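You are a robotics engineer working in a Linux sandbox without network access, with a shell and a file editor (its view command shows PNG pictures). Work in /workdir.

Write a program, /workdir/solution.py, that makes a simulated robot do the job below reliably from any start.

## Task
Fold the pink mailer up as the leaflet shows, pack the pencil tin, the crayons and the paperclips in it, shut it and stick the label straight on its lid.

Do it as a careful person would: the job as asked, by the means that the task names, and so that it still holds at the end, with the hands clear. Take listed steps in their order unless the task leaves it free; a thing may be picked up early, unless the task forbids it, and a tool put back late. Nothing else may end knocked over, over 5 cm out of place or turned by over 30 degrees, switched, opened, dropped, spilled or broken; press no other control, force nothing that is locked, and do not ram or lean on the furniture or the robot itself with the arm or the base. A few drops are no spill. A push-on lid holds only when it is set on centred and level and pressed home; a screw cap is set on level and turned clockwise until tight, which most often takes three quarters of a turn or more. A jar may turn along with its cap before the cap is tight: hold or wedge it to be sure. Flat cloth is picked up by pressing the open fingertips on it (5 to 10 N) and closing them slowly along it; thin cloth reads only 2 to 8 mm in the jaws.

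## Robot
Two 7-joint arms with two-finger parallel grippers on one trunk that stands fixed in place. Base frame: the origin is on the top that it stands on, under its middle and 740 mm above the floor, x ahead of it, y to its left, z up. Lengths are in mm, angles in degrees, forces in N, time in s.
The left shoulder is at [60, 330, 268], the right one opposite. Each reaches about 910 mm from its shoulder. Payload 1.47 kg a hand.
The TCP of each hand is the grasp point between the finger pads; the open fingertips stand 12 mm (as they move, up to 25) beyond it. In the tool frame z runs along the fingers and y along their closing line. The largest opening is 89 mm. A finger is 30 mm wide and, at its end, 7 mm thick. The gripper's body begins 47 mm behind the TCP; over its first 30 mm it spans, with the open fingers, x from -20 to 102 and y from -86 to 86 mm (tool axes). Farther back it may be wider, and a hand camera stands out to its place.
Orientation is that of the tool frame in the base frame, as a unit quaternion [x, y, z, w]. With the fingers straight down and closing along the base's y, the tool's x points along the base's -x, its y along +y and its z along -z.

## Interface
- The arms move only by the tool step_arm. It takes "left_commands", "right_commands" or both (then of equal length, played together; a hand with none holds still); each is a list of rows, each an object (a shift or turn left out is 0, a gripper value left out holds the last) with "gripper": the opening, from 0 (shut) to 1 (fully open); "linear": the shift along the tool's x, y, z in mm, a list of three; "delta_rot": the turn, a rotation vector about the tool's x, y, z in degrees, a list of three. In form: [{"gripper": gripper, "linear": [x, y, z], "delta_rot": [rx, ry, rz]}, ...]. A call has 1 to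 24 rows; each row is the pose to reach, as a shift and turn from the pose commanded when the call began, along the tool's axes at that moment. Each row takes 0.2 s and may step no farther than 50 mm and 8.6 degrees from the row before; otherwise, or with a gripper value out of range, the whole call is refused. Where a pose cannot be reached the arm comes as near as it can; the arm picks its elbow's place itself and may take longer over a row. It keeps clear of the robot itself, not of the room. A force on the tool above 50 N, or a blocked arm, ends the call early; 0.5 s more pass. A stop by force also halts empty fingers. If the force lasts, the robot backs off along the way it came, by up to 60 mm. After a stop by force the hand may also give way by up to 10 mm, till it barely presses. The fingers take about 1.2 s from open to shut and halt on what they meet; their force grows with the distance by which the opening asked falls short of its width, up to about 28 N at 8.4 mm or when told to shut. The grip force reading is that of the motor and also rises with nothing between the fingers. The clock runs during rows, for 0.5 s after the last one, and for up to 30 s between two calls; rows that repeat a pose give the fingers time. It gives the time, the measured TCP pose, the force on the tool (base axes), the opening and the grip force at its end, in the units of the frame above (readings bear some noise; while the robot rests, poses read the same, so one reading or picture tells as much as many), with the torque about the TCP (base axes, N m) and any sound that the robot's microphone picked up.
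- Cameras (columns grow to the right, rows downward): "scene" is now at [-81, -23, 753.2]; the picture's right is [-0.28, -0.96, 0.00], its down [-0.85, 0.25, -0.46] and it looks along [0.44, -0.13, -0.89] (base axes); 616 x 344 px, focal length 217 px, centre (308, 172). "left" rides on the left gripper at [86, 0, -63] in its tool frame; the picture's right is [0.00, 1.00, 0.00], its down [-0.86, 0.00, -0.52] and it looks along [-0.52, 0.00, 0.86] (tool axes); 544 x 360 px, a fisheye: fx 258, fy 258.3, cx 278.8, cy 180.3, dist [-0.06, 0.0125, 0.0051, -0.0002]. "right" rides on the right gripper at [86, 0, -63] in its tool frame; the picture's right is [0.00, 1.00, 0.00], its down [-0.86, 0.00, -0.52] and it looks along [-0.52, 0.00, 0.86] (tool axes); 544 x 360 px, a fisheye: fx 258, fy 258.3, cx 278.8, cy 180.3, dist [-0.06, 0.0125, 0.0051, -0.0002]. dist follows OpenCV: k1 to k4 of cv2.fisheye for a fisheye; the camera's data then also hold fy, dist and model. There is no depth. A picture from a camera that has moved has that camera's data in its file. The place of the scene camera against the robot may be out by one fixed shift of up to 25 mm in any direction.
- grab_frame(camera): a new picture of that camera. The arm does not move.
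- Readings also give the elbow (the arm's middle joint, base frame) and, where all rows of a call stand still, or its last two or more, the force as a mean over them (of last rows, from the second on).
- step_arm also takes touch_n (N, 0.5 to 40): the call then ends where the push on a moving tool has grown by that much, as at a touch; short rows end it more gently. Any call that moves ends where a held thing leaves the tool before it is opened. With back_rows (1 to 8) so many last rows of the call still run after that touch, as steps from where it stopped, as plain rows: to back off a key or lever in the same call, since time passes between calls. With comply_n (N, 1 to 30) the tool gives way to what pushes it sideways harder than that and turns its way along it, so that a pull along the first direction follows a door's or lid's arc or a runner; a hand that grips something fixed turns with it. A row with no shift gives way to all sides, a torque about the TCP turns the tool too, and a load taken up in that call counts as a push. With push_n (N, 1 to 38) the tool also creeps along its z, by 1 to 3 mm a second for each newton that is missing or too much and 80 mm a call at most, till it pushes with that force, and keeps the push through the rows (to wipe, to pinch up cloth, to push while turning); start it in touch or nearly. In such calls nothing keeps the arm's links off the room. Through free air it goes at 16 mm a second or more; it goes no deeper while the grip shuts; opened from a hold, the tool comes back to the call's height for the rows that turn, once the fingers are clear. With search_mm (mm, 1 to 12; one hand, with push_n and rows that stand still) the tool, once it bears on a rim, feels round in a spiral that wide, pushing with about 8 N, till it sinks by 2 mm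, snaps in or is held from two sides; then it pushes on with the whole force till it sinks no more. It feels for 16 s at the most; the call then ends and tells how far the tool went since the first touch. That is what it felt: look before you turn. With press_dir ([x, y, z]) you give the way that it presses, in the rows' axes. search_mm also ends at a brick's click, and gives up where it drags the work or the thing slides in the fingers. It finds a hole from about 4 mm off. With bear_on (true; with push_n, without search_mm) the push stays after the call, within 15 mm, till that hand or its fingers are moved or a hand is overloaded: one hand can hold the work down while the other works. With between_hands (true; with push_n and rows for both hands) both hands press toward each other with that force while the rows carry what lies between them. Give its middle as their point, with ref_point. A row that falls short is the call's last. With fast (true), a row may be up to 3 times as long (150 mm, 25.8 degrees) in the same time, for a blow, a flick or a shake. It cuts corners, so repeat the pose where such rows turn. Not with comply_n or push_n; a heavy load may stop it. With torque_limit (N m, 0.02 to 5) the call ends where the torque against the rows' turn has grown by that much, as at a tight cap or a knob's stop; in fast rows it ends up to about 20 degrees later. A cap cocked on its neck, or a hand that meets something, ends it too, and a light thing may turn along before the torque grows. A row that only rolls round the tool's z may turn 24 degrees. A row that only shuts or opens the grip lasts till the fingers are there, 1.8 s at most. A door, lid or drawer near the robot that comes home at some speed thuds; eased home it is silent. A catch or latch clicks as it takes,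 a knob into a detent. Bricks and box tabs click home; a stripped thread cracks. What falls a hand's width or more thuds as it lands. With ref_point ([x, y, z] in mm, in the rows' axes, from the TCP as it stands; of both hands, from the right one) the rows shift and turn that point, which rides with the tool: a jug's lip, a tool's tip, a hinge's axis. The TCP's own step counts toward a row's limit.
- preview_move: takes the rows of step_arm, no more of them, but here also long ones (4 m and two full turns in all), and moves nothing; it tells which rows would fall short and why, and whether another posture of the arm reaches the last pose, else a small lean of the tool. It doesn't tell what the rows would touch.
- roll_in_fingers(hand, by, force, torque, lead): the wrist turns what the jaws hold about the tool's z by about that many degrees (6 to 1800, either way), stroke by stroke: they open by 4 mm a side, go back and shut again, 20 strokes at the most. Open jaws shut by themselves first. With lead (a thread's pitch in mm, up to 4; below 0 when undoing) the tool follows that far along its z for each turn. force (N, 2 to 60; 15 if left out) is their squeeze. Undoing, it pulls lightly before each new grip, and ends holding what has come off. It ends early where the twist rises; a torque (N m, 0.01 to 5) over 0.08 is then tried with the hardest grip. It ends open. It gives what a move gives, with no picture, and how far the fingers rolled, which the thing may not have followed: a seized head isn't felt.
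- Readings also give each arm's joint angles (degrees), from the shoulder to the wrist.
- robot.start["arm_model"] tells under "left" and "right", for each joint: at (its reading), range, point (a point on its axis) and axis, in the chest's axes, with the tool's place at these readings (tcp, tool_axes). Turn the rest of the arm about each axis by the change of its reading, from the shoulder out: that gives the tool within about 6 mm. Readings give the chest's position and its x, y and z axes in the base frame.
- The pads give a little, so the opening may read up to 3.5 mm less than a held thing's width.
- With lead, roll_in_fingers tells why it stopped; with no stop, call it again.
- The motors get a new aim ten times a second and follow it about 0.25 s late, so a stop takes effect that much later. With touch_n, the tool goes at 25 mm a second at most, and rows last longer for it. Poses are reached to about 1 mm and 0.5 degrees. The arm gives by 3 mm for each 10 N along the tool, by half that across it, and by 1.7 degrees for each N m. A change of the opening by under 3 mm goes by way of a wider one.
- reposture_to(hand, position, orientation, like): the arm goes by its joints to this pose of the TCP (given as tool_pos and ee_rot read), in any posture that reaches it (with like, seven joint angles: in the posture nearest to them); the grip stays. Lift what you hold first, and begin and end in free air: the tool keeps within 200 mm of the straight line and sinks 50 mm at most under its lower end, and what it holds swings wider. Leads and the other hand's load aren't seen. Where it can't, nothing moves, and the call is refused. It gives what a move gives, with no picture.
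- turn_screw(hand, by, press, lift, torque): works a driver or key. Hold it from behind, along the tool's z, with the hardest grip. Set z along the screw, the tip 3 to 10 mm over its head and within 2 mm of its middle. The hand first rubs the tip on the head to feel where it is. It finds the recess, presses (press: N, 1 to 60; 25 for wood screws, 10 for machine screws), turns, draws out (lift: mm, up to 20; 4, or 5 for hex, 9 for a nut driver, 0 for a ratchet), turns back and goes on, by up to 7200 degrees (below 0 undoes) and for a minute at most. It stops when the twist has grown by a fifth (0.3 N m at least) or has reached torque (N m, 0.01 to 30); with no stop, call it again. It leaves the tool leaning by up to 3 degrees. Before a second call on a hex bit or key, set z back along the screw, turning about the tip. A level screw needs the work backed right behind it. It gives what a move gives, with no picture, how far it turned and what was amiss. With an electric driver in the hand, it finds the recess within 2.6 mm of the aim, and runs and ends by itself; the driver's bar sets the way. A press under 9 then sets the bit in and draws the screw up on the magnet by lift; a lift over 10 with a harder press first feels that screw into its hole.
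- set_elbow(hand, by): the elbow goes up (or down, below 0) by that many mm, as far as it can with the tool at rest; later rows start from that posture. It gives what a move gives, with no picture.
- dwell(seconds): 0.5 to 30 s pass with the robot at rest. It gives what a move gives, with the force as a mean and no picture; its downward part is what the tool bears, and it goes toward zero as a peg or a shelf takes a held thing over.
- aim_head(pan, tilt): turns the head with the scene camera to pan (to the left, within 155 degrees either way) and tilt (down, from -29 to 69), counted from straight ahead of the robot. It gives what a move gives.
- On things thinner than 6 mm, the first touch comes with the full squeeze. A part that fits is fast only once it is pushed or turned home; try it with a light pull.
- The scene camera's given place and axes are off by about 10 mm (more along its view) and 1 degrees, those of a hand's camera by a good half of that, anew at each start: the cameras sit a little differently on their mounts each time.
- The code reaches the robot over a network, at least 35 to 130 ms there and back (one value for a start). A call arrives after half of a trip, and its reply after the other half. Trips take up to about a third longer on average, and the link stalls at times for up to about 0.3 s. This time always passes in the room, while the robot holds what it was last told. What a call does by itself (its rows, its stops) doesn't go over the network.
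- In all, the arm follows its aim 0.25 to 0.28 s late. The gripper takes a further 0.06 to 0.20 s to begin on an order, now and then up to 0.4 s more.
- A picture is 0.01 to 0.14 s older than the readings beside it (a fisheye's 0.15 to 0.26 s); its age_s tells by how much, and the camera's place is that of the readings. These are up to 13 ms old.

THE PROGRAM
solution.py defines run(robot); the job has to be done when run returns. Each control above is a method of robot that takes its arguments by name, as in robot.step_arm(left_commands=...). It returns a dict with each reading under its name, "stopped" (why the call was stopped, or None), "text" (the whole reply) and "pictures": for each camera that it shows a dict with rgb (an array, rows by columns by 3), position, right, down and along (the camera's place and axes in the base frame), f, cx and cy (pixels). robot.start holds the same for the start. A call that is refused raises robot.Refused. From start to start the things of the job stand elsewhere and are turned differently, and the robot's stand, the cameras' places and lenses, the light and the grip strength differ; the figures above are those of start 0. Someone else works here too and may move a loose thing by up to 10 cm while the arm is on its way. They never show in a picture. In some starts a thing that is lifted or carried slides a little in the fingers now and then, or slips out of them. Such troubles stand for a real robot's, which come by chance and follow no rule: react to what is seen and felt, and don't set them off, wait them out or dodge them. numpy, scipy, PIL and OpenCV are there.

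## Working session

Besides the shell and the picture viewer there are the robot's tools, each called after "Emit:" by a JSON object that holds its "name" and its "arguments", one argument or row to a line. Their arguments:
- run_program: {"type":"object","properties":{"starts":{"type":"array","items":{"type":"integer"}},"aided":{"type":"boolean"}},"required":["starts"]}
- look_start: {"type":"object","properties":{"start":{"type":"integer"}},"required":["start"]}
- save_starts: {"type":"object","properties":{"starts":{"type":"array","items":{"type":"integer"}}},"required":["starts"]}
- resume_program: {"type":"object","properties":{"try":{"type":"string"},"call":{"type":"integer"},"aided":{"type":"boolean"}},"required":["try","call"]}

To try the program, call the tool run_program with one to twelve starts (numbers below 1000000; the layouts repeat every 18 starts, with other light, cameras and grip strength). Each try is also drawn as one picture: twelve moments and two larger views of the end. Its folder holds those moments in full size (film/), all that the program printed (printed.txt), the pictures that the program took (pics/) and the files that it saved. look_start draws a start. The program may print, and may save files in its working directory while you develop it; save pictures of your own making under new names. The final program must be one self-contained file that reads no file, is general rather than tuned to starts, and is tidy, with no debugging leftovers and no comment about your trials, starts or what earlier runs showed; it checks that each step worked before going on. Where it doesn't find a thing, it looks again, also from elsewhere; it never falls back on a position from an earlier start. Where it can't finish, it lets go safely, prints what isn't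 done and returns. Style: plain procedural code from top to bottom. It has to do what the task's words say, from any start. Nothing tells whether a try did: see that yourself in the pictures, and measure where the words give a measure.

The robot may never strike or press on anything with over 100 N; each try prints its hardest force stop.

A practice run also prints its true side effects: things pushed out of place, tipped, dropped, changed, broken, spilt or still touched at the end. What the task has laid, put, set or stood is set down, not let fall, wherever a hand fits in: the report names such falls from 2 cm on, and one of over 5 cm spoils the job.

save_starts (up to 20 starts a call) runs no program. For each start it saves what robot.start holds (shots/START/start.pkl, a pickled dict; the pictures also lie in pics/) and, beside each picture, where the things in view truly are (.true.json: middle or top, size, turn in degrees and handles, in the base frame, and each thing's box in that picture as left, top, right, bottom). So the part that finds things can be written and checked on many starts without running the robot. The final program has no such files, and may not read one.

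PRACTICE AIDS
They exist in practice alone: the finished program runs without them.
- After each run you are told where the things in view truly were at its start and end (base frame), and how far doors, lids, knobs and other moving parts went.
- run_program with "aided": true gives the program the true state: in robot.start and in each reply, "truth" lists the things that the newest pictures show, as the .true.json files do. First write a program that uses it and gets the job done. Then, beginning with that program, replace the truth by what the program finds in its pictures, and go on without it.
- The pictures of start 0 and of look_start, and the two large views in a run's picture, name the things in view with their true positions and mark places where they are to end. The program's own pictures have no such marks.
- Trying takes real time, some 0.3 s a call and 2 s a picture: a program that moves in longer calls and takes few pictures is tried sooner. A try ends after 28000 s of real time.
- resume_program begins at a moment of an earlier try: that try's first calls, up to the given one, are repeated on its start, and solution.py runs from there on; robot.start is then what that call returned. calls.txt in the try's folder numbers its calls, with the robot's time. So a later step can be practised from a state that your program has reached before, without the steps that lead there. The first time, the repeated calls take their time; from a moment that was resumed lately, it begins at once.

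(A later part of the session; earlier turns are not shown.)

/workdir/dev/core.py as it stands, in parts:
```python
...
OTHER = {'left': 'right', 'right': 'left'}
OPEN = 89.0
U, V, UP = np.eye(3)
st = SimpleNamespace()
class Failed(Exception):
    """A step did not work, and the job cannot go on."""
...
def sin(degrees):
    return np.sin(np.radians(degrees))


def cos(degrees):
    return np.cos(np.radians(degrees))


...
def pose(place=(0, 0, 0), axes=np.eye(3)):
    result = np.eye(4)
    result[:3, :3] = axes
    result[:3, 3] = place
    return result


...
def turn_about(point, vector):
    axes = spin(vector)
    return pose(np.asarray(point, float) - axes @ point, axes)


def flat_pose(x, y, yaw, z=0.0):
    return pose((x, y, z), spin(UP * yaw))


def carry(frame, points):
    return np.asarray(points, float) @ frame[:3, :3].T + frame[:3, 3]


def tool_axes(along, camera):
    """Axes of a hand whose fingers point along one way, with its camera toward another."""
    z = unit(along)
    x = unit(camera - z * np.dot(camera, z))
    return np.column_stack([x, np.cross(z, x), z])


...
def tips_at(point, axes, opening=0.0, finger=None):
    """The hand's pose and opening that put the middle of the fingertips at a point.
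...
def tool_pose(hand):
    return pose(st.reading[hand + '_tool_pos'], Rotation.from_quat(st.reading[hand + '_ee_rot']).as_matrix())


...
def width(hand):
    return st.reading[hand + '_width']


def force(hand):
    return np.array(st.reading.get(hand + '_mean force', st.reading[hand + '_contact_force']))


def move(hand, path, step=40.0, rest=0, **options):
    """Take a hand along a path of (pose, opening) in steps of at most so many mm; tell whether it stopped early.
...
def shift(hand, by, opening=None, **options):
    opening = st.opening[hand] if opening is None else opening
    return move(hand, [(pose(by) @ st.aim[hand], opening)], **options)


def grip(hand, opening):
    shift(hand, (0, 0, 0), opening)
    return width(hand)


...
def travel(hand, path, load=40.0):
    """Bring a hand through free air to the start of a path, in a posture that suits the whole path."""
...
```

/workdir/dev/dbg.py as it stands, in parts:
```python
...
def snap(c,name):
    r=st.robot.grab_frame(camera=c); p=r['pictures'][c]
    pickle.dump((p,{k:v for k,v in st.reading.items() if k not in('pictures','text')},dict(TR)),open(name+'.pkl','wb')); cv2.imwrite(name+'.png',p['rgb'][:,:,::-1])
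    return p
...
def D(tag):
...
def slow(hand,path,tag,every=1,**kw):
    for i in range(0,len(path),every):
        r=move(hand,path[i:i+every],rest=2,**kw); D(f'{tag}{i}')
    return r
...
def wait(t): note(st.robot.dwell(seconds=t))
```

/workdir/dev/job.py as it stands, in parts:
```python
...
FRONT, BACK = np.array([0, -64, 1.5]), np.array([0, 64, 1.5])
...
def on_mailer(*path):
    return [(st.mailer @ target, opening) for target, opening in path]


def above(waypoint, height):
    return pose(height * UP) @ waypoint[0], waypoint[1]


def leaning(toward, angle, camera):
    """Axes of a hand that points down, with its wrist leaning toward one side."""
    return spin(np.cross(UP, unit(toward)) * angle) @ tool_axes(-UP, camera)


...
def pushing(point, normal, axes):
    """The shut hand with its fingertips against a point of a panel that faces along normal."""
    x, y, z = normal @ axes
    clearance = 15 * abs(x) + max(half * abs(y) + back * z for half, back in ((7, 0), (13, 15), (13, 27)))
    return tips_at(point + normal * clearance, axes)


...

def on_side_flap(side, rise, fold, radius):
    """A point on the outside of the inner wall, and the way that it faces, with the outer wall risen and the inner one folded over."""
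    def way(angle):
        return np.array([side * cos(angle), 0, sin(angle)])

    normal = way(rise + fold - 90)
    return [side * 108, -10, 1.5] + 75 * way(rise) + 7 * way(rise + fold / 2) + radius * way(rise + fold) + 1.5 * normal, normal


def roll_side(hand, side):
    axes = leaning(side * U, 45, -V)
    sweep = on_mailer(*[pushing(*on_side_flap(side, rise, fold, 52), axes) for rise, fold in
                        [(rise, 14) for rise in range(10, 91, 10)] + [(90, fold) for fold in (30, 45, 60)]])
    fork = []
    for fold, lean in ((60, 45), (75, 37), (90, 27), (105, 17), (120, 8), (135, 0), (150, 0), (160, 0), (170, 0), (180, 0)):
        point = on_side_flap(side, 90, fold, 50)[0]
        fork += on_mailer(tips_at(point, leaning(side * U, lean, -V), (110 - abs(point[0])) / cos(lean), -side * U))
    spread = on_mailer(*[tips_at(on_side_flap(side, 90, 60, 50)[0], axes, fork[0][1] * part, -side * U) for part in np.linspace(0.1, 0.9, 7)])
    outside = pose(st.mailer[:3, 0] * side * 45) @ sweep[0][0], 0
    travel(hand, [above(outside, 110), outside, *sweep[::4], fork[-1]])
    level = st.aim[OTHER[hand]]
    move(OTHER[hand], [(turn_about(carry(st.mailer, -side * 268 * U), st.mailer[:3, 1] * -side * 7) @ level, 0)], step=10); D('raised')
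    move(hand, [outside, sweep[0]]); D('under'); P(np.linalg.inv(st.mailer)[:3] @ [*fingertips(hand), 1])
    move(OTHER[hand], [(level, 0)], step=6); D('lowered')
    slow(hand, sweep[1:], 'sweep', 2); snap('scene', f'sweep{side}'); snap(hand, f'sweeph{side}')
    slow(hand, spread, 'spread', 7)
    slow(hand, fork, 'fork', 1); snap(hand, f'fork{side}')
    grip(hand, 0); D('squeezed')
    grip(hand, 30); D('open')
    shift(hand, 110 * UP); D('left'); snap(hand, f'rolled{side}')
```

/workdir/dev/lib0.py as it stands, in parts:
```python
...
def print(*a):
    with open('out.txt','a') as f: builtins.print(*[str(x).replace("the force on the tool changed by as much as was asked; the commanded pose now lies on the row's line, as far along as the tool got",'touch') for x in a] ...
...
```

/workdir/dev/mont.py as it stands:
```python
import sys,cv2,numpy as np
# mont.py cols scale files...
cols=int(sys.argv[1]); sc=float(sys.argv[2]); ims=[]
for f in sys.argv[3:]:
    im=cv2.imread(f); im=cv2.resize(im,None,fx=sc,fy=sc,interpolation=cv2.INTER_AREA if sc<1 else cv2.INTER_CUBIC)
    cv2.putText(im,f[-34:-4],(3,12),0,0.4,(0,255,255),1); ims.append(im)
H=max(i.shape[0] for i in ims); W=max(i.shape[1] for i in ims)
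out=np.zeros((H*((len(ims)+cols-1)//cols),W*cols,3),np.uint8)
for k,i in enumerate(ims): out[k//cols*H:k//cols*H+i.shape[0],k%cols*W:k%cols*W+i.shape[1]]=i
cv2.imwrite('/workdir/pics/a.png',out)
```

```bash
cd /workdir && grep -n "16[3-6]\.[0-9] s" runs/029_start0/calls.txt
python - <<'E'
s=open('dev/job.py').read()
a=s.index('def on_side_flap')
s=s[:a]+'''def roll_side(hand, side):
    def way(angle):
        return np.array([side * cos(angle), 0, sin(angle)])

    def under_outer(rise):
        return pushing(hinge + 58 * way(rise) + 1.5 * way(rise - 90), way(rise - 90), axes)

    def fork(u, z, lean, opening):
        return tips_at((side * u, -10, z), leaning(side * U, lean, -V), opening, side * U)

    hinge = np.array([side * 108, -10, 1.5])
    axes = leaning(side * U, 45, -V)
    roll = turn_about(-side * 268 * U, -side * 6 * V)
    ridge = carry(roll, hinge + 75 * way(0)) - 7 * UP
    lift = on_mailer(tips_at((side * 285, -10, 10), axes), tips_at((side * 250, -10, 10), axes),
                     *[pushing(ridge + 58 * way(angle), way(angle - 90), axes) for angle in (15, 35, 55, 75, 90)],
                     pushing(ridge + 5 * way(0), way(0), axes), tips_at((side * 185, -10, 10), axes), under_outer(25))
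    sweep = on_mailer(*[under_outer(rise) for rise in (35, 45, 55, 65, 75, 85, 91)])
    spread = on_mailer(*[fork(128, 58, 45, opening) for opening in range(0, 65, 8)])
    fold = on_mailer(*[fork(*row) for row in ((110, 58, 45, 64), (110, 58, 35, 64), (110, 56, 25, 62), (110, 54, 15, 58), (110, 52, 5, 52),
                                              (110, 44, 0, 44), (110, 36, 0, 35), (110, 32, 0, 27), (110, 30, 0, 19), (110, 30, 0, 11))])
    travel(hand, [above(lift[0], 110), lift[0], *sweep[::3], fold[-1]])
    level = st.aim[OTHER[hand]]
    move(OTHER[hand], [(st.mailer @ roll @ np.linalg.inv(st.mailer) @ level, 0)], step=10); D('raised')
    slow(hand, lift, 'lift', 2, step=20); snap('scene', f'under{side}')
    move(OTHER[hand], [(level, 0)], step=6); D('lowered')
    slow(hand, sweep, 'sweep', 2, step=15); snap('scene', f'sweep{side}'); snap(hand, f'sweeph{side}')
    slow(hand, spread, 'spread', 9)
    for i, row in enumerate(fold):
        slow(hand, [row], f'fork{i}.', 1, step=10)
        if i in (2, 5, 9): snap(hand, f'fork{side}_{i}')
    grip(hand, 0); D('squeezed')
    grip(hand, 30); D('open')
    shift(hand, 110 * UP); D('left'); snap(hand, f'rolled{side}')
'''
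open('dev/job.py','w').write(s)
E
cat >> dev/dbg.py <<'E'
def bulk(back):
    st.bulk=[(pose((0,0,40)),(165,75,40)),(turn_about(BACK,U*back)@pose((0,198,0)),(162,134,10))]
E
cat > dev/x3.py <<'E'
def main():
    st.mailer=flat_pose(360,-127.5,90); s=-1; near,far='right','left'; bulk(70); st.opening['left']=0
    roll_side(near,s)
E
./b core job dbg x3
```

```text
82:82 165.4 s step_arm
15:25:07
```

Emit:
{"name": "resume_program", "arguments": {
  "try": "029_start0",
  "call": 82,
  "aided": true
}}

```text
start 0: the program ran to its end; ended at 208 s after 35 calls; force stops 4, the hardest at 72 N; side effects: order box front is still touched; picture: runs/030_start0/film.png
truly, at the start (base frame, mm): pink mailer middle [274.0, -97.0, 2.0], turned 91.0 degrees; pencil tin middle [30.0, -553.0, 8.0], turned -59.0 degrees; pink mailer inside top [270.0, -97.0, 3.0], turned 91.0 degrees; crayons middle [338.0, -481.0, 9.0], turned -88.0 degrees; paperclips middle [189.0, -430.0, 8.0], turned 61.0 degrees; label middle [266.0, 286.0, 75.0], turned 62.0 degrees; pink mailer front wall middle [376.0, -94.0, 2.0], turned to 0.0 degrees (shut 90.0, open 0.0); pink mailer right front ear middle [371.0, 39.0, 2.0], turned to -0.0 degrees (shut 90.0, open 0.0); pink mailer right outer wall middle [271.0, 49.0, 2.0], turned to -0.0 degrees (shut 90.0, open 0.0); pink mailer left front ear middle [378.0, -228.0, 2.0], turned to -0.0 degrees (shut 90.0, open 0.0); pink mailer right wall top middle [270.0, 90.0, 2.0], turned to 0.0 degrees (shut 90.0, open 0.0); pink mailer right inner wall middle [269.0, 130.0, 2.0], turned to 0.0 degrees (shut 90.0, open 0.0); pink mailer left outer wall middle [278.0, -243.0, 2.0], turned to -0.0 degrees (shut 90.0, open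 0.0); pink mailer back wall middle [173.0, -100.0, 2.0], turned to -0.0 degrees (shut 90.0, open 0.0); pink mailer right back ear middle [171.0, 34.0, 2.0], turned to 0.0 degrees (shut 90.0, open 0.0); pink mailer left wall top middle [279.0, -284.0, 2.0], turned to 0.0 degrees (shut 90.0, open 0.0)
truly, at the end (base frame, mm): pink mailer middle [365.0, -127.0, 4.0], turned 91.0 degrees; pencil tin middle [30.0, -553.0, 8.0], turned -59.0 degrees; pink mailer inside top [361.0, -127.0, 6.0], turned 91.0 degrees; crayons middle [338.0, -481.0, 9.0], turned -88.0 degrees; paperclips middle [189.0, -430.0, 8.0], turned 61.0 degrees; label middle [266.0, 286.0, 75.0], turned 62.0 degrees; pink mailer front wall middle [429.0, -125.0, 42.0], turned to 91.0 degrees (shut 90.0, open 0.0); pink mailer right front ear middle [426.0, 9.0, 37.0], turned to -0.9 degrees (shut 90.0, open 0.0); pink mailer left inner wall middle [368.0, -270.0, 91.0], turned to 59.3 degrees (shut 90.0, open 0.0); pink mailer right outer wall middle [362.0, 19.0, 2.0], turned to 1.5 degrees (shut 90.0, open 0.0); pink mailer left lid wing middle [260.0, -251.0, 138.0], turned to 0.1 degrees (shut 90.0, open 0.0); pink mailer left front ear middle [402.0, -232.0, 43.0], turned to 87.3 degrees (shut 90.0, open 0.0); pink mailer back wall middle [287.0, -127.0, 39.0], turned to 68.3 degrees (shut 90.0, open 0.0); pink mailer left wall top middle [368.0, -293.0, 60.0], turned to 31.2 degrees (shut 90.0, open 0.0); pink mailer left back ear middle [316.0, -238.0, 51.0], turned to 76.8 degrees (shut 90.0, open 0.0); pink mailer right wall top middle [362.0, 60.0, 2.0], turned to 0.9 degrees (shut 90.0, open 0.0)
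truly, parts that move: pink mailer front wall turns from 90 (shut) to 0 (open) degrees: 0 at the start, 0 to 91 on the way, 91 at the end; pink mailer right front ear turns from 90 (shut) to 0 (open) degrees: -0 at the start, -1 to -0 on the way, -0.9 at the end; pink mailer right outer wall turns from 90 (shut) to 0 (open) degrees: -0 at the start, -0.4 to 2 on the way, 1.5 at the end; pink mailer left front ear turns from 90 (shut) to 0 (open) degrees: -0 at the start, -1 to 141.3 on the way, 87.3 at the end; pink mailer right wall top turns from 90 (shut) to 0 (open) degrees: 0 at the start, 0 to 2.2 on the way, 0.9 at the end; pink mailer right inner wall turns from 90 (shut) to 0 (open) degrees: 0 at the start, 0 to 1.9 on the way, 1 at the end; pink mailer left outer wall turns from 90 (shut) to 0 (open) degrees: -0 at the start, -0.5 to 90.3 on the way, 39.4 at the end; pink mailer back wall turns from 90 (shut) to 0 (open) degrees: -0 at the start, -0 to 84.9 on the way, 68.3 at the end
```

```bash
cd /workdir && ./o
```

```text
15:29
runs/030_start0
#3 170s raised d(0.9,0.0,0.2) z24 tilt8 F85 B66 L8 -fe66 +o2 +t2 +i2 +w1? L[-0.5,0.1,0.9]w3 R[0.0,-0.2,-0.3]w0
#4 172s lift0 d(0.9,0.0,0.2) z24 tilt8 F85 B66 L8 -fe66 +o2 +t2 +i2 +w1? L[0.1,0.2,-0.2]w3 R[0.3,-0.0,-0.1]w0
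#5 174s lift2 d(0.5,0.0,0.2) z25 tilt8 F85 B66 L8 -fe66 -o10 -t6 -i5 +o2 +t2 +i2 +w1? L[-0.1,-0.2,0.3]w3 R[0.1,0.1,-0.6]w0
#6 176s lift4 d(1.5,-0.4,0.4) z24 tilt8 F84 B66 L8? -fe67 -o21 -t20 -i14 +o2 +t2 +i2 +w1? L[2.3,-1.0,2.1]w3 R[-2.4,0.7,-0.5]w0
#7 178s lift6 d(6.9,-0.2,0.1) z14 tilt9 F81 B66 L8? -fe67 -o9 -t46 -i13 +o1 +t1 +i1 +w1? L[2.8,-0.4,-1.5]w3 R[-2.6,0.5,1.3]w0
#8 179s lift8 d(17.7,2.6,-1.3) z16 tilt7 F88 B66 L8? -fe67 -o6 -t71 -i9 +w1? L[5.2,0.8,-0.6]w3 R[-5.3,-0.3,2.4]w0
#10 181s lowered d(10.5,-0.6,-1.8) z6 tilt2 F90 B67 L8? -fe67 -o4 -t90 -i4 +w1? L[14.1,1.5,7.9]w4 R[-11.1,-0.5,0.5]w0
#11 182s sweep0 d(11.3,2.0,-1.1) z4 tilt1 F84 B67 L8? -fe70 -o23 -t93 -i2 +w1? L[15.1,-2.0,4.6]w5 R[-15.2,1.6,1.6]w0
#12 184s sweep2 d(12.5,0.2,-1.5) z3 tilt1 F90 B67 L8? -fe86 -o45 -t94 -i2 +w1? L[14.3,1.0,3.4]w3 R[-14.6,2.5,13.4]w0
#13 185s sweep4 d(12.5,0.0,-1.6) z3 tilt1 F90 B67 L8? -fe88 -o63 -t86 -i2 +w1? L[14.3,1.1,3.6]w3 R[-17.2,6.3,31.1]w0
#14 186s sweep6 d(12.5,0.0,-1.6) z3 tilt1 F90 B67 L8? -fe88 -o70 -t82 -i2 +w1? L[14.5,1.2,3.2]w3 R[-15.8,7.7,37.7]w0
#17 189s spread0 d(3.3,0.2,-0.4) z3 tilt1 F89 B67 L8? -fe89 -o82 -t60 -i2 +w1? L[0.5,0.6,-0.0]w3 R[-1.0,-0.1,0.4]w64
#18 190s fork0.0 d(3.5,0.0,0.0) z3 tilt1 F89 B67 L8 -fe89 -o86 -t63 -i4 +w1? L[0.8,0.7,-0.1]w3 R[-0.6,-0.1,0.6]w64
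#19 192s fork1.0 d(3.3,0.0,0.0) z3 tilt1 F89 B67 L8 -fe90 -o89 -t60 -i13 +w1? L[0.4,0.1,-1.2]w3 R[0.0,-0.8,3.4]w64
#20 194s fork2.0 d(2.9,0.2,0.2) z3 tilt1 F90 B67 L8 -fe90 -o88 -t47 -i43 +w1? L[0.1,0.2,-2.2]w3 R[0.0,-0.2,4.1]w63
#22 195s fork3.0 d(3.1,-0.2,0.2) z3 tilt1 F90 B67 L8 -fe90 -o90 -t27 -i74 +w1? L[-0.7,0.0,-3.4]w3 R[1.0,1.4,9.2]w59
#23 197s fork4.0 d(2.5,-0.8,0.3) z3 tilt1 F90 B67 L8 -fe90 -o90 -t6 -i105 +w1? L[-1.0,-1.9,-4.8]w3 R[4.9,6.0,21.9]w54
#24 199s fork5.0 d(1.5,-2.2,0.8) F91 B67 L8 -fe90 -o90 -t12 -i106 +w1? L[-2.7,-4.0,-7.7]w3 R[3.3,11.6,38.3]w52
  #26 STOP stopped in row 2 (right hand): the force on the tool passed its limit at 60 N (the readings are from after the stop); the commande
#26 200s fork6.0 d(2.1,-2.8,0.7) F90 B67 L8 -fe90 -o90 -t12 -i105 +w1? L[3.3,-0.1,-0.8]w3 R[-2.9,2.8,7.8]w47
  #27 STOP stopped in row 3 (right hand): the force on the tool passed its limit at 59 N (the readings are from after the stop); the commande
#27 201s fork7.0 d(2.3,-3.8,0.9) F91 B68 L8 -fe90 -o90 -t12 -i105 +w1? L[1.4,-1.1,-0.3]w3 R[-0.0,1.8,3.4]w46
  #28 STOP stopped in row 4 (right hand): the force on the tool passed its limit at 64 N (the readings are from after the stop); the commande
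#28 202s fork8.0 d(2.1,-4.0,1.1) F91 B68 L7 -fe90 -o90 -t12 -i105 +w1? L[2.2,-1.4,0.5]w3 R[-1.2,1.7,5.1]w46
  #29 STOP stopped in row 4 (right hand): the force on the tool passed its limit at 72 N (the readings are from after the stop); the commande
#29 203s fork9.0 d(1.5,-5.0,1.7) F91 B68 L7 -fe90 -o90 -t13 -i104 +w1? L[0.9,-0.7,0.3]w3 R[-2.2,2.6,7.1]w45
#31 204s squeezed d(1.5,-5.0,1.7) F91 B68 L7 -fe90 -o90 -t12 -i106 +w1? L[1.2,-0.5,-0.1]w3 R[-2.2,2.2,7.8]w45
#32 206s open d(1.5,-5.0,1.7) F91 B68 L7 -fe90 -o90 -t12 -i106 +w1? L[1.7,-0.5,0.4]w3 R[-2.6,0.5,3.2]w43
  #33 STOP stopped in row 3 (right hand): the held thing left the tool; the commanded pose is now the measured one
#34 208s left d(0.5,-5.0,1.0) z4 tilt2 F91 B68 L7 -fe87 -o39? -t31 -i59 +o2 +w1? L[-0.7,-0.1,0.5]w3 R[-0.6,-0.0,0.9]w30
end 207.9 real 110 cpu 1
```

```bash
cd /workdir && python - <<'E'
import pickle,numpy as np
p,r,TR=pickle.load(open('runs/030_start0/fork-1_5.pkl','rb'))
for n,t in TR.items(): print(n,{k:v for k,v in t.items() if k not in('name','box')})
E
cd runs/030_start0 && python ../../dev/mont.py 3 1.2 under-1.png sweep-1.png sweeph-1.png fork-1_2.png fork-1_5.png rolled-1.png
```

```text
pink mailer {'centre': [362.0, -126.0, 2.0], 'size': [216.0, 128.0, 3.0], 'yaw': 91.0, 'tilt': 0, 'foot_top_z': [0.0, 4.0], 't': 198.6}
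inside {'top': [358.0, -126.0, 3.0], 'size': [172.0, 101.0], 'yaw': 91.0, 't': 198.6}
crayons {'centre': [338.0, -481.0, 9.0], 'size': [95.0, 48.0, 17.0], 'yaw': -88.0, 'tilt': 0, 'foot_top_z': [0.0, 17.0], 't': 198.6}
label {'centre': [266.0, 286.0, 75.0], 'size': [100.0, 100.0, 0.0], 'yaw': 62.0, 'tilt': 0, 'foot_top_z': [74.0, 76.0], 't': 198.6}
front wall {'centre': [426.0, -125.0, 39.0], 'moves': 'turns', 'axis': [0.01, -1.0, 0.0], 'pivot': [426.0, -125.0, 2.0], 'now': 90.6, 'shut_open': [90.0, 0.0], 't': 198.6}
right front ear {'centre': [425.0, 9.0, 38.0], 'handles': [[425.0, 32.0, 35.0]], 'moves': 'turns', 'axis': [-0.01, 0.0, 1.0], 'pivot': [425.0, -20.0, 40.0], 'now': -0.9, 'shut_open': [90.0, 0.0], 't': 198.6}
left lid wing {'centre': [255.0, -253.0, 131.0], 'handles': [[252.0, -283.0, 143.0]], 'moves': 'turns', 'axis': [-0.26, -0.01, 0.97], 'pivot': [255.0, -225.0, 129.0], 'now': 0.1, 'shut_open': [90.0, 0.0], 't': 198.6}
left front ear {'centre': [398.0, -231.0, 37.0], 'handles': [[375.0, -231.0, 33.0]], 'moves': 'turns', 'axis': [0.01, 0.0, -1.0], 'pivot': [427.0, -230.0, 40.0], 'now': 89.6, 'shut_open': [90.0, 0.0], 't': 198.6}
right outer wall {'centre': [360.0, 20.0, 2.0], 'moves': 'turns', 'axis': [1.0, 0.01, 0.0], 'pivot': [361.0, -18.0, 2.0], 'now': -0.3, 'shut_open': [90.0, 0.0], 't': 198.6}
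left outer wall {'centre': [364.0, -235.0, 39.0], 'moves': 'turns', 'axis': [-1.0, -0.01, 0.0], 'pivot': [364.0, -234.0, 1.0], 'now': 89.8, 'shut_open': [90.0, 0.0], 't': 198.6}
left wall top {'centre': [364.0, -234.0, 80.0], 'moves': 'turns', 'axis': [-1.0, -0.01, 0.0], 'pivot': [364.0, -235.0, 76.0], 'now': 11.9, 'shut_open': [90.0, 0.0], 't': 198.6}
back wall {'centre': [284.0, -127.0, 37.0], 'moves': 'turns', 'axis': [-0.01, 1.0, 0.0], 'pivot': [298.0, -127.0, 2.0], 'now': 67.3, 'shut_open': [90.0, 0.0], 't': 198.6}
right wall top {'centre': [359.0, 62.0, 5.0], 'moves': 'turns', 'axis': [1.0, 0.0, 0.0], 'pivot': [359.0, 59.0, 5.0], 'now': 0.9, 'shut_open': [90.0, 0.0], 't': 193.5}
lid {'centre': [253.0, -128.0, 131.0], 'moves': 'turns', 'axis': [-0.01, 1.0, 0.0], 'pivot': [269.0, -127.0, 71.0], 'now': 7.6, 'shut_open': [90.0, 0.0], 't': 198.6}
right back ear {'centre': [281.0, 10.0, 35.0], 'handles': [[283.0, 33.0, 31.0]], 'moves': 'turns', 'axis': [0.41, 0.0, -0.91], 'pivot': [281.0, -19.0, 37.0], 'now': -0.8, 'shut_open': [90.0, 0.0], 't': 188.9}
left inner wall {'centre': [363.0, -200.0, 66.0], 'handles': [[363.0, -174.0, 53.0]], 'moves': 'turns', 'axis': [-1.0, -0.01, 0.0], 'pivot': [364.0, -233.0, 83.0], 'now': 105.4, 'shut_open': [90.0, 0.0], 't': 198.6}
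right inner wall {'centre': [362.0, 116.0, 42.0], 'handles': [[363.0, 145.0, 46.0]], 'moves': 'turns', 'axis': [1.0, -0.02, 0.03], 'pivot': [361.0, 79.0, 37.0], 'now': 1.0, 'shut_open': [90.0, 0.0], 't': 179.3}
right lid wing {'centre': [250.0, -2.0, 131.0], 'handles': [[248.0, 28.0, 143.0]], 'moves': 'turns', 'axis': [0.27, 0.0, -0.96], 'pivot': [250.0, -30.0, 129.0], 'now': 1.4, 'shut_open': [90.0, 0.0], 't': 168.7}
pencil tin {'centre': [30.0, -553.0, 8.0], 'size': [125.0, 50.0, 16.0], 'yaw': -59.0, 'tilt': 0, 'foot_top_z': [0.0, 16.0], 't': 198.6}
paperclips {'centre': [189.0, -430.0, 8.0], 'size': [75.0, 48.0, 16.0], 'yaw': 61.0, 'tilt': 0, 'foot_top_z': [0.0, 16.0], 't': 198.6}
```

View /workdir/pics/a.png

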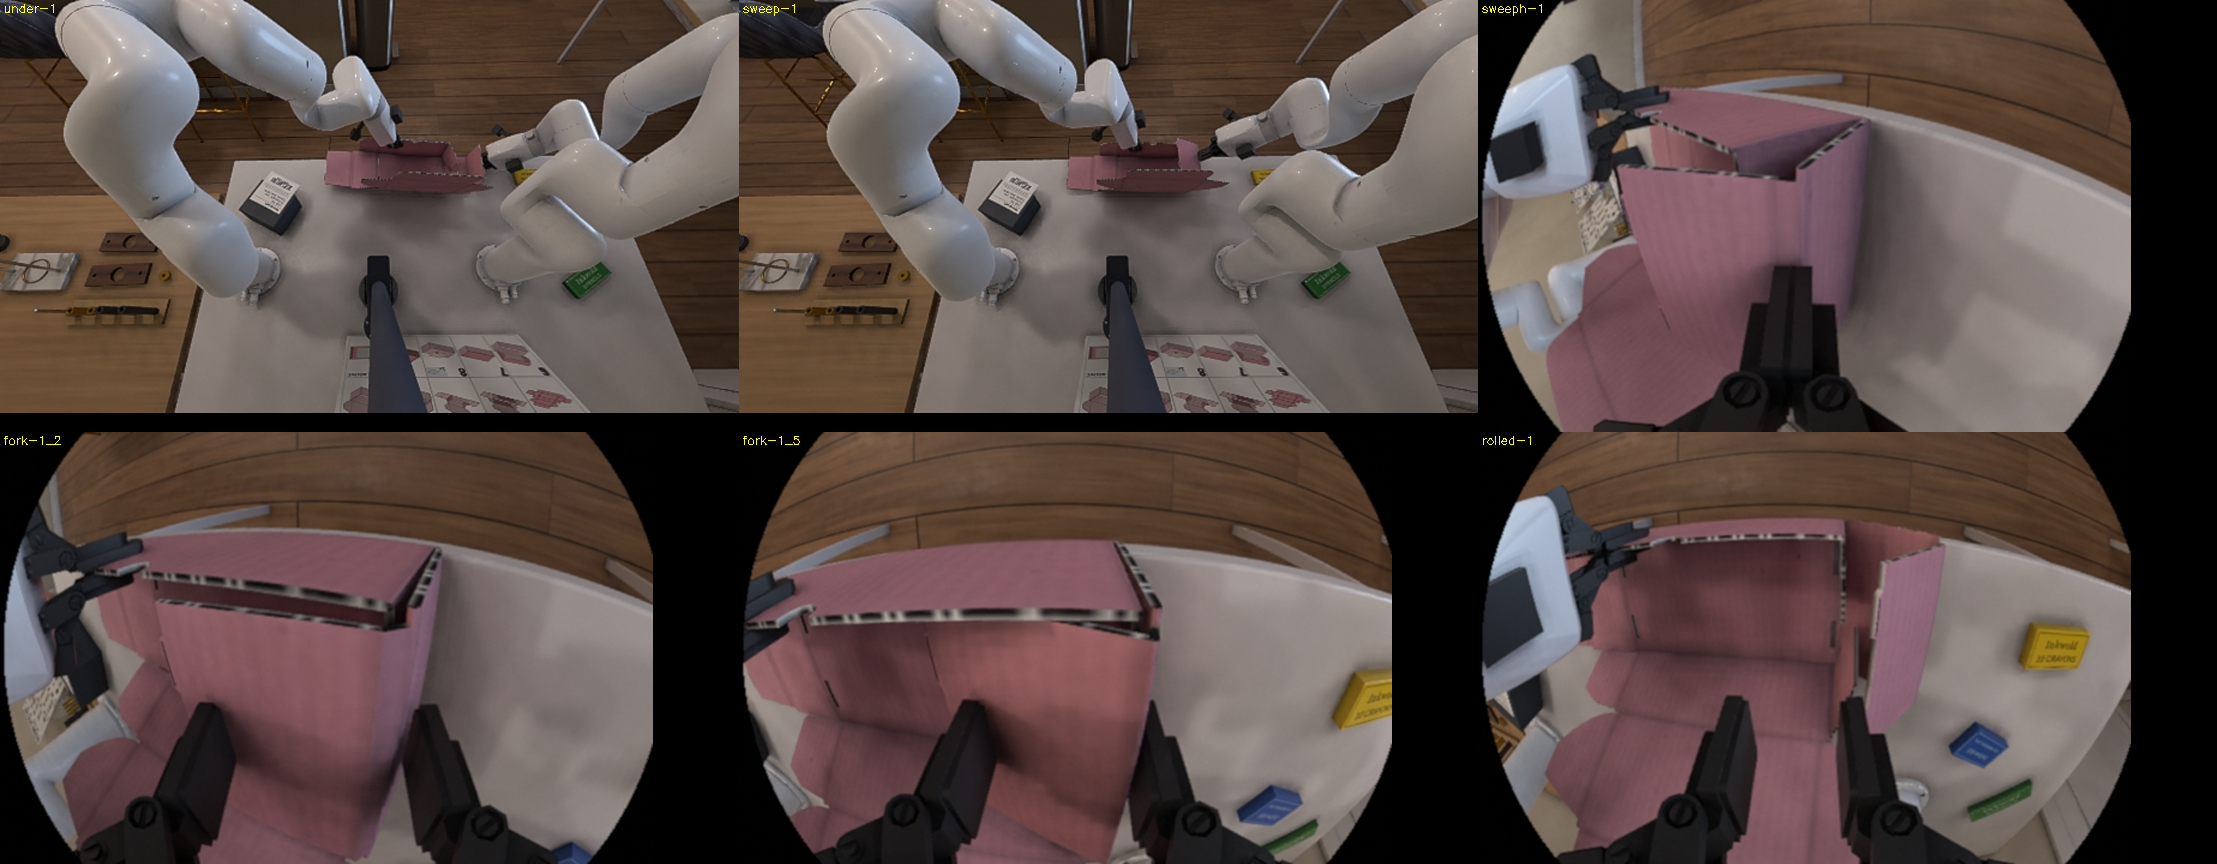

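```bash
cd /workdir
for r in 017 018 019; do echo $r; cut -c1-170 runs/${r}_start0/out.txt | tail -22; done
```

```text
017
#19 50s a 70 d(-0.4,1.4,-0.3) F69 L[2.1,2.2,23.1]w0 R[0.3,-0.7,-0.9]w89
#20 52s a 60 d(-0.4,1.4,-0.3) F59 L[2.3,2.7,23.0]w0 R[0.1,-0.8,-0.2]w89
#21 53s a 50 d(-0.4,1.4,-0.3) F49 L[2.2,2.4,22.9]w0 R[0.2,-0.5,-0.5]w89
#22 55s a 40 d(-0.4,1.4,-0.3) F44 L[2.3,2.6,22.8]w0 R[-0.2,-0.2,-0.2]w88
#23 57s a 60 d(-0.4,1.4,-0.3) F59 L[1.9,2.4,23.0]w0 R[-0.4,-0.9,-0.3]w89
#24 59s a 90 d(-0.4,1.4,-0.3) F89 L[2.0,2.1,22.9]w0 R[0.5,-2.7,-1.4]w89
#25 62s wait d(-0.4,1.4,-0.3) F89 L[2.1,2.5,23.1]w0 R[0.4,-2.3,-0.6]w89
#26 66s wait d(-0.6,1.4,-0.3) F89 L[1.9,2.5,23.0]w0 R[0.1,-2.2,-0.5]w89
#27 70s wait d(-0.6,1.4,-0.3) F89 L[1.9,2.5,23.0]w0 R[-0.1,-2.1,-0.3]w89
#28 71s a 80 d(-0.6,1.4,-0.3) F79 L[1.8,2.6,22.9]w0 R[0.6,-1.8,-0.4]w89
#29 73s a 70 d(-0.6,1.4,-0.3) F69 L[1.8,2.8,22.8]w0 R[0.4,-1.0,0.2]w89
#30 74s a 60 d(-0.6,1.4,-0.3) F60 L[2.0,2.8,22.8]w0 R[-0.1,-0.6,-0.2]w89
#31 76s a 50 d(-0.6,1.4,-0.3) F51 L[1.8,2.6,22.9]w0 R[-0.0,0.1,0.1]w88
#32 78s a 80 d(-0.6,1.4,-0.3) F79 L[2.1,2.6,22.8]w0 R[0.0,-1.2,-0.9]w89
#33 80s a 105 d(-0.6,1.4,-0.3) F104 L[1.7,2.3,23.0]w0 R[0.5,-3.3,0.0]w89
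#34 81s a 115 d(-0.6,1.4,-0.3) F117 L[1.9,2.3,22.6]w0 R[0.4,-3.1,0.9]w89
#35 83s a 100 d(-0.6,1.4,-0.3) F99 L[2.0,2.8,22.8]w0 R[0.4,-1.7,0.1]w89
#36 84s a 90 d(-0.6,1.4,-0.3) F89 L[1.8,2.6,22.5]w0 R[-0.2,-1.4,0.0]w89
#37 86s a 80 d(-0.6,1.4,-0.3) F79 L[1.8,2.6,22.4]w0 R[0.0,-0.3,-0.4]w89
#38 87s a 70 d(-0.6,1.4,-0.3) F69 L[1.9,2.4,22.8]w0 R[-0.3,-0.1,-0.2]w88
#39 89s a 60 d(-0.6,1.4,-0.3) F60 L[1.8,2.3,22.6]w0 R[0.1,0.1,0.0]w88
end 88.9 real 87 cpu 1
018
#3 93s ready d(0.2,-0.0,0.0) F50 L[1.7,1.4,22.4]w0 R[-1.2,-14.2,16.2]w0
  #4 STOP stopped in row 11 (right hand): the force on the tool passed its limit at 58 N (the readings are from after the stop); the command
#4 96s a 130 d(0.0,0.0,0.0) F62 L[1.4,-0.4,3.3]w0 R[-0.2,0.1,0.0]w0
#5 99s  free d(0.0,0.0,0.0) F45 L[0.5,-0.1,1.9]w0 R[-0.2,-0.0,0.4]w0
#6 102s a 130 d(0.0,0.0,0.0) F47 L[0.3,-0.3,2.0]w0 R[-0.2,0.2,-0.1]w0
#7 113s  held 10 d(0.0,0.0,0.0) F47 L[0.1,0.1,2.2]w0 R[-0.0,0.0,-0.0]w0
#8 116s  free d(0.0,0.0,0.0) F45 L[0.1,0.2,2.2]w0 R[0.0,0.2,-0.2]w0
#9 127s  waited 10 d(0.0,0.0,0.0) F45 L[0.2,-0.0,2.1]w0 R[-0.1,0.2,0.1]w0
#10 130s a 145 d(0.0,0.0,0.0) F47 L[0.7,-0.3,1.9]w0 R[-0.1,0.1,0.1]w0
#11 133s  free d(0.0,0.0,0.0) F45 L[0.1,0.1,2.2]w0 R[0.2,0.4,0.1]w0
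#12 136s a 145 d(0.0,0.0,0.0) F47 L[-0.0,0.1,2.1]w0 R[0.0,0.2,-0.3]w0
#13 142s  held 5 d(0.0,0.0,0.0) F47 L[0.2,-0.1,2.1]w0 R[-0.1,0.0,0.0]w0
#14 145s  free d(0.0,0.0,0.0) F45 L[-0.1,-0.1,2.3]w0 R[0.3,0.1,0.0]w0
#15 148s a 145 d(0.0,0.0,0.0) F47 L[0.4,-0.3,2.3]w0 R[0.4,0.0,-0.1]w0
#16 168s  held 20 d(0.0,0.0,0.0) F47 L[0.1,-0.0,2.1]w0 R[-0.0,0.0,-0.0]w0
#17 172s  free d(0.0,0.0,0.0) F45 L[-0.0,0.2,2.3]w0 R[-0.2,0.3,0.0]w0
#18 197s  waited 25 d(0.0,0.0,0.0) F45 L[0.1,0.1,2.1]w0 R[0.0,0.1,0.1]w0
#19 200s a 160 d(0.0,0.0,0.0) F47 L[0.2,0.2,2.2]w0 R[-0.2,0.2,-0.1]w0
#20 204s  free d(0.0,0.0,0.0) F46 L[-0.2,0.2,2.2]w0 R[0.0,0.1,0.4]w0
#21 207s a 174 d(0.0,0.0,0.0) F47 L[0.4,-0.0,2.4]w0 R[0.0,0.2,-0.2]w0
#22 210s  free d(0.0,0.0,0.0) F46 L[0.3,-0.1,2.5]w0 R[0.1,0.1,0.3]w0
end 210.3 real 130 cpu 1
019
#3 93s ready d(0.2,-0.0,0.0) F75 L[3.2,2.8,23.9]w0 R[-0.7,-1.1,-0.2]w0
#4 96s a 130 d(0.2,-0.0,0.0) F136 -fe-3 L[2.0,2.5,22.7]w0 R[0.2,-4.3,1.5]w0
#5 99s  free d(0.2,-0.0,0.0) F75 -fe-1 +fe-1 L[2.1,2.3,22.8]w0 R[-0.4,-0.8,0.0]w0
#6 102s a 130 d(0.2,-0.0,0.0) F136 -fe-3 +fe-1? L[2.2,2.2,22.8]w0 R[-1.2,-4.3,1.3]w0
#7 112s  held 10 d(0.0,0.0,0.0) F136 -fe-4 +fe-1? L[2.0,2.4,22.9]w0 R[-0.8,-4.0,1.5]w0
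#8 115s  free d(0.0,0.0,0.0) F81 -fe-1 +fe-1 L[1.9,2.5,22.8]w0 R[-0.1,-0.0,-0.4]w0
#9 126s  waited 10 d(0.0,0.0,0.0) F81 -fe-1 +fe-1 L[1.9,2.4,22.8]w0 R[-0.1,0.0,0.0]w0
#10 128s a 145 d(-0.1,0.8,-0.1) F143 -fe-17 +fe-17 L[2.2,2.6,23.0]w0 R[-4.9,-10.8,6.0]w0
#11 131s  free d(0.0,0.8,-0.1) F83 -fe-5 +fe-5 L[2.3,2.6,23.0]w0 R[-0.0,-0.1,0.1]w0
#12 134s a 145 d(-0.1,0.8,-0.1) F144 -fe-19 +fe-19 L[2.0,3.0,23.3]w0 R[-3.7,-9.6,6.2]w0
#13 140s  held 5 d(-0.4,0.8,-0.2) F145 -fe-22 +fe-22 L[2.2,2.9,22.8]w0 R[-3.0,-8.9,4.0]w0
#14 143s  free d(-0.2,0.8,-0.2) F86 -fe-9 +fe-9 L[2.3,3.0,23.2]w0 R[0.1,-0.4,-0.3]w0
#15 146s a 145 d(-0.4,0.8,-0.2) F144 -fe-21 +fe-21 L[2.2,2.5,23.2]w0 R[-3.4,-9.5,3.9]w0
#16 166s  held 20 d(-0.4,0.9,-0.6) F145 -fe-22 +fe-22 L[2.1,3.2,23.0]w0 R[-2.5,-8.5,3.6]w0
#17 169s  free d(-0.2,1.0,-0.5) F86 -fe-10 +fe-10 L[2.2,3.6,23.1]w0 R[0.4,-0.4,-0.1]w0
#18 195s  waited 25 d(-0.4,1.0,-0.5) F86 -fe-10 +fe-10 L[2.1,3.2,22.9]w0 R[0.0,-0.0,-0.0]w0
#19 198s a 160 d(-0.4,0.9,-0.6) F152 -fe-43 +fe-43 L[2.0,3.2,22.6]w0 R[-7.9,-11.0,17.8]w0
#20 201s  free d(-0.4,1.0,-0.5) F88 -fe-24 +fe-24 L[2.1,3.3,22.8]w0 R[-0.1,0.2,-0.4]w0
#21 204s a 174 d(-0.4,0.9,-0.6) F162 -fe-78 +fe-78 L[1.6,3.3,22.7]w0 R[-3.9,-4.8,23.5]w0
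#22 207s  free d(-0.4,1.0,-0.5) F91 -fe-38 +fe-38 L[2.0,2.9,22.5]w0 R[0.1,-0.3,0.1]w0
end 207.2 real 134 cpu 1
```

```bash
cd /workdir && python - <<'E'
s=open('dev/job.py').read()
a=s.index('def roll_side')
s=s[:a]+'''def on_edge(flap, angle, lean, opening=OPEN, depth=0.0, bite=0.0):
    """The open hand with the inside of one finger behind a flap's free edge, reaching past it by depth and aiming into it by bite."""
    axes = leaning(-V, lean, flap.camera * U)
    point = carry(turn_about(1.5 * UP, -U * angle), (0, bite - flap.length, 0.7))
    return st.mailer @ flap.frame @ tips_at(point + depth * axes[:, 2], axes, opening, -V)[0], opening


def on_flap(flap, rise=0.0, opening=0.0):
    """The hand with an upright flap between its fingers, while the panel that the flap hangs on has risen by an angle."""
    point = 46 * UP + flap.base * np.array([0, 1 - cos(rise), sin(rise)])
    return st.mailer @ flap.frame @ tips_at(point, tool_axes(-UP, flap.camera * U), 3)[0], opening


def pick_up_flap(hand, flap, newtons):
    travel(hand, [above(on_edge(flap, 0, 3, bite=-8), 110), on_edge(flap, 0, 3), on_edge(flap, 20, 25), on_flap(flap), on_flap(flap, 80)])
    move(hand, [above(on_edge(flap, 0, 3, bite=-8), 4)], rest=1)
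    sag = (st.aim[hand] - tool_pose(hand))[2, 3]
    move(hand, [above(on_edge(flap, 0, 3, bite=-8), sag)])
    bite, push = -1, 0
    while push < newtons - 1.5:
        bite += np.clip((newtons - push) / 1.2, 1, 5)
        if bite > 20:
            raise Failed('no edge')
        move(hand, [above(on_edge(flap, 0, 3, bite=bite), sag)], step=4, rest=4)
        push = -force(hand) @ (st.mailer @ flap.frame)[:3, 1]; D(f'bite {bite:.1f}')
    slow(hand, [above(on_edge(flap, angle, 3, bite=bite), sag) for angle in np.linspace(0, 47, 8)], 'prise', 2); wait(1)
    move(hand, [on_edge(flap, angle, 3, bite=bite) for angle in (40, 33, 26)] + [on_edge(flap, 23, 3, bite=-14)], rest=2); D('free')
    move(hand, [on_edge(flap, 22, 15, 70, 0, -14), on_edge(flap, 20, 25, 60, 19, -14)]
         + [on_edge(flap, angle, min(25, 90 - angle), min(60, 115 - angle), 18 + angle / 8) for angle in range(20, 91, 10)]
         + [on_flap(flap)], rest=5); D('pinched')
    if not 1.5 < width(hand) < 5.5: raise Failed('pinch')


def raise_side(hand, side):
    flap = SimpleNamespace(frame=flat_pose(side * 183, 0, side * 90), length=82, base=75, camera=-side)
    pick_up_flap(hand, flap, 5)
    slow(hand, [on_flap(flap, rise) for rise in range(10, 91, 10)], 'rise', 3); wait(2)
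    move(hand, [on_flap(flap, rise) for rise in (80, 70, 60, 50)])
    grip(hand, 40); shift(hand, 50 * UP); D('left')


def fork(side, u, z, lean, opening):
    return on_mailer(tips_at((side * u, -10, z), leaning(side * U, lean, -V), opening, side * U))[0]


def roll_side(hand, side):
    move(hand, [fork(side, 260, 190, 20, 64), fork(side, 240, 60, 45, 64)]); D('outside')
    slow(hand, [fork(side, *row, 45, 64) for row in ((200, 50), (170, 45), (150, 45), (130, 54), (120, 57), (110, 58))], 'in', 2, step=15)


def squeeze(hand, side):
    fold = [fork(side, *row) for row in ((110, 58, 35, 64), (110, 56, 25, 62), (110, 54, 15, 58), (110, 52, 5, 52),
                                              (110, 44, 0, 44), (110, 36, 0, 35), (110, 32, 0, 27), (110, 30, 0, 19), (110, 30, 0, 11))]
    for i, row in enumerate(fold):
        slow(hand, [row], f'fork{i}.', 1, step=10)
        if force(hand)[2] > 12:
            move(hand, fold[i::-1] + [fork(side, 118, 58, 45, 64)])
            return False
    grip(hand, 0); D('squeezed')
    grip(hand, 30); D('open')
    shift(hand, 110 * UP); D('left'); snap(hand, f'rolled{side}')
    return True
'''
open('dev/job.py','w').write(s)
E
cat > dev/x3.py <<'E'
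def main():
    st.mailer=flat_pose(360,-127.5,90); s=-1; near,far='right','left'; bulk(70); st.opening['left']=0
    shift(far,(-12,0,-2),0); st.mailer[0,3]-=12; level=st.aim[far]; D('pressed')
    raise_side(near,s)
    roll_side(near,s)
    for a in (78,82,85,88,90):
        move(far,[(st.mailer@turn_about(FRONT,U*(90-a))@np.linalg.inv(st.mailer)@level,0)])
        if squeeze(near,s): break
E
./b core job dbg x3
```

```text
15:34:02
```

Emit:
{"name": "resume_program", "arguments": {
  "try": "029_start0",
  "call": 73,
  "aided": true
}}

```text
start 0: the program ran to its end; ended at 210 s after 41 calls; force stops 0; side effects: order box front is still touched; picture: runs/031_start0/film.png
truly, at the start (base frame, mm): pink mailer middle [274.0, -97.0, 2.0], turned 91.0 degrees; pencil tin middle [30.0, -553.0, 8.0], turned -59.0 degrees; pink mailer inside top [270.0, -97.0, 3.0], turned 91.0 degrees; crayons middle [338.0, -481.0, 9.0], turned -88.0 degrees; paperclips middle [189.0, -430.0, 8.0], turned 61.0 degrees; label middle [266.0, 286.0, 75.0], turned 62.0 degrees; pink mailer front wall middle [376.0, -94.0, 2.0], turned to 0.0 degrees (shut 90.0, open 0.0); pink mailer right front ear middle [371.0, 39.0, 2.0], turned to -0.0 degrees (shut 90.0, open 0.0); pink mailer right outer wall middle [271.0, 49.0, 2.0], turned to -0.0 degrees (shut 90.0, open 0.0); pink mailer left front ear middle [378.0, -228.0, 2.0], turned to -0.0 degrees (shut 90.0, open 0.0); pink mailer right wall top middle [270.0, 90.0, 2.0], turned to 0.0 degrees (shut 90.0, open 0.0); pink mailer right inner wall middle [269.0, 130.0, 2.0], turned to 0.0 degrees (shut 90.0, open 0.0); pink mailer left outer wall middle [278.0, -243.0, 2.0], turned to -0.0 degrees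 (shut 90.0, open 0.0); pink mailer back wall middle [173.0, -100.0, 2.0], turned to -0.0 degrees (shut 90.0, open 0.0); pink mailer right back ear middle [171.0, 34.0, 2.0], turned to 0.0 degrees (shut 90.0, open 0.0); pink mailer left wall top middle [279.0, -284.0, 2.0], turned to 0.0 degrees (shut 90.0, open 0.0)
truly, at the end (base frame, mm): pink mailer middle [352.0, -126.0, 13.0], turned 91.0 degrees; pencil tin middle [30.0, -553.0, 8.0], turned -59.0 degrees; pink mailer inside top [348.0, -126.0, 14.0], turned 91.0 degrees; crayons middle [338.0, -481.0, 9.0], turned -88.0 degrees; paperclips middle [189.0, -430.0, 8.0], turned 61.0 degrees; label middle [266.0, 286.0, 75.0], turned 62.0 degrees; pink mailer front wall middle [424.0, -123.0, 51.0], turned to 76.3 degrees (shut 90.0, open 0.0); pink mailer right front ear middle [422.0, 10.0, 42.0], turned to -0.8 degrees (shut 90.0, open 0.0); pink mailer left front ear middle [397.0, -232.0, 63.0], turned to 80.9 degrees (shut 90.0, open 0.0); pink mailer left lid wing middle [244.0, -245.0, 148.0], turned to 0.1 degrees (shut 90.0, open 0.0); pink mailer left inner wall middle [353.0, -290.0, 63.0], turned to 24.7 degrees (shut 90.0, open 0.0); pink mailer right outer wall middle [350.0, 19.0, 5.0], turned to 1.9 degrees (shut 90.0, open 0.0); pink mailer left back ear middle [275.0, -259.0, 52.0], turned to -0.8 degrees (shut 90.0, open 0.0); pink mailer left outer wall middle [354.0, -272.0, 22.0], turned to 0.2 degrees (shut 90.0, open 0.0); pink mailer left wall top middle [354.0, -309.0, 28.0], turned to 92.3 degrees (shut 90.0, open 0.0); pink mailer lid middle [243.0, -120.0, 140.0], turned to 7.5 degrees (shut 90.0, open 0.0)
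truly, parts that move: pink mailer front wall turns from 90 (shut) to 0 (open) degrees: 0 at the start, 0 to 91.9 on the way, 76.3 at the end; pink mailer right front ear turns from 90 (shut) to 0 (open) degrees: -0 at the start, -1 to -0 on the way, -0.8 at the end; pink mailer right outer wall turns from 90 (shut) to 0 (open) degrees: -0 at the start, -0 to 2.1 on the way, 1.9 at the end; pink mailer left front ear turns from 90 (shut) to 0 (open) degrees: -0 at the start, -1 to 141.3 on the way, 80.9 at the end; pink mailer right wall top turns from 90 (shut) to 0 (open) degrees: 0 at the start, 0 to 6.2 on the way, 1.1 at the end; pink mailer right inner wall turns from 90 (shut) to 0 (open) degrees: 0 at the start, 0 to 0 on the way, 0 at the end; pink mailer left outer wall turns from 90 (shut) to 0 (open) degrees: -0 at the start, -14.3 to 2.1 on the way, 0.2 at the end; pink mailer back wall turns from 90 (shut) to 0 (open) degrees: -0 at the start, -0 to 77.3 on the way, 69.2 at the end
```

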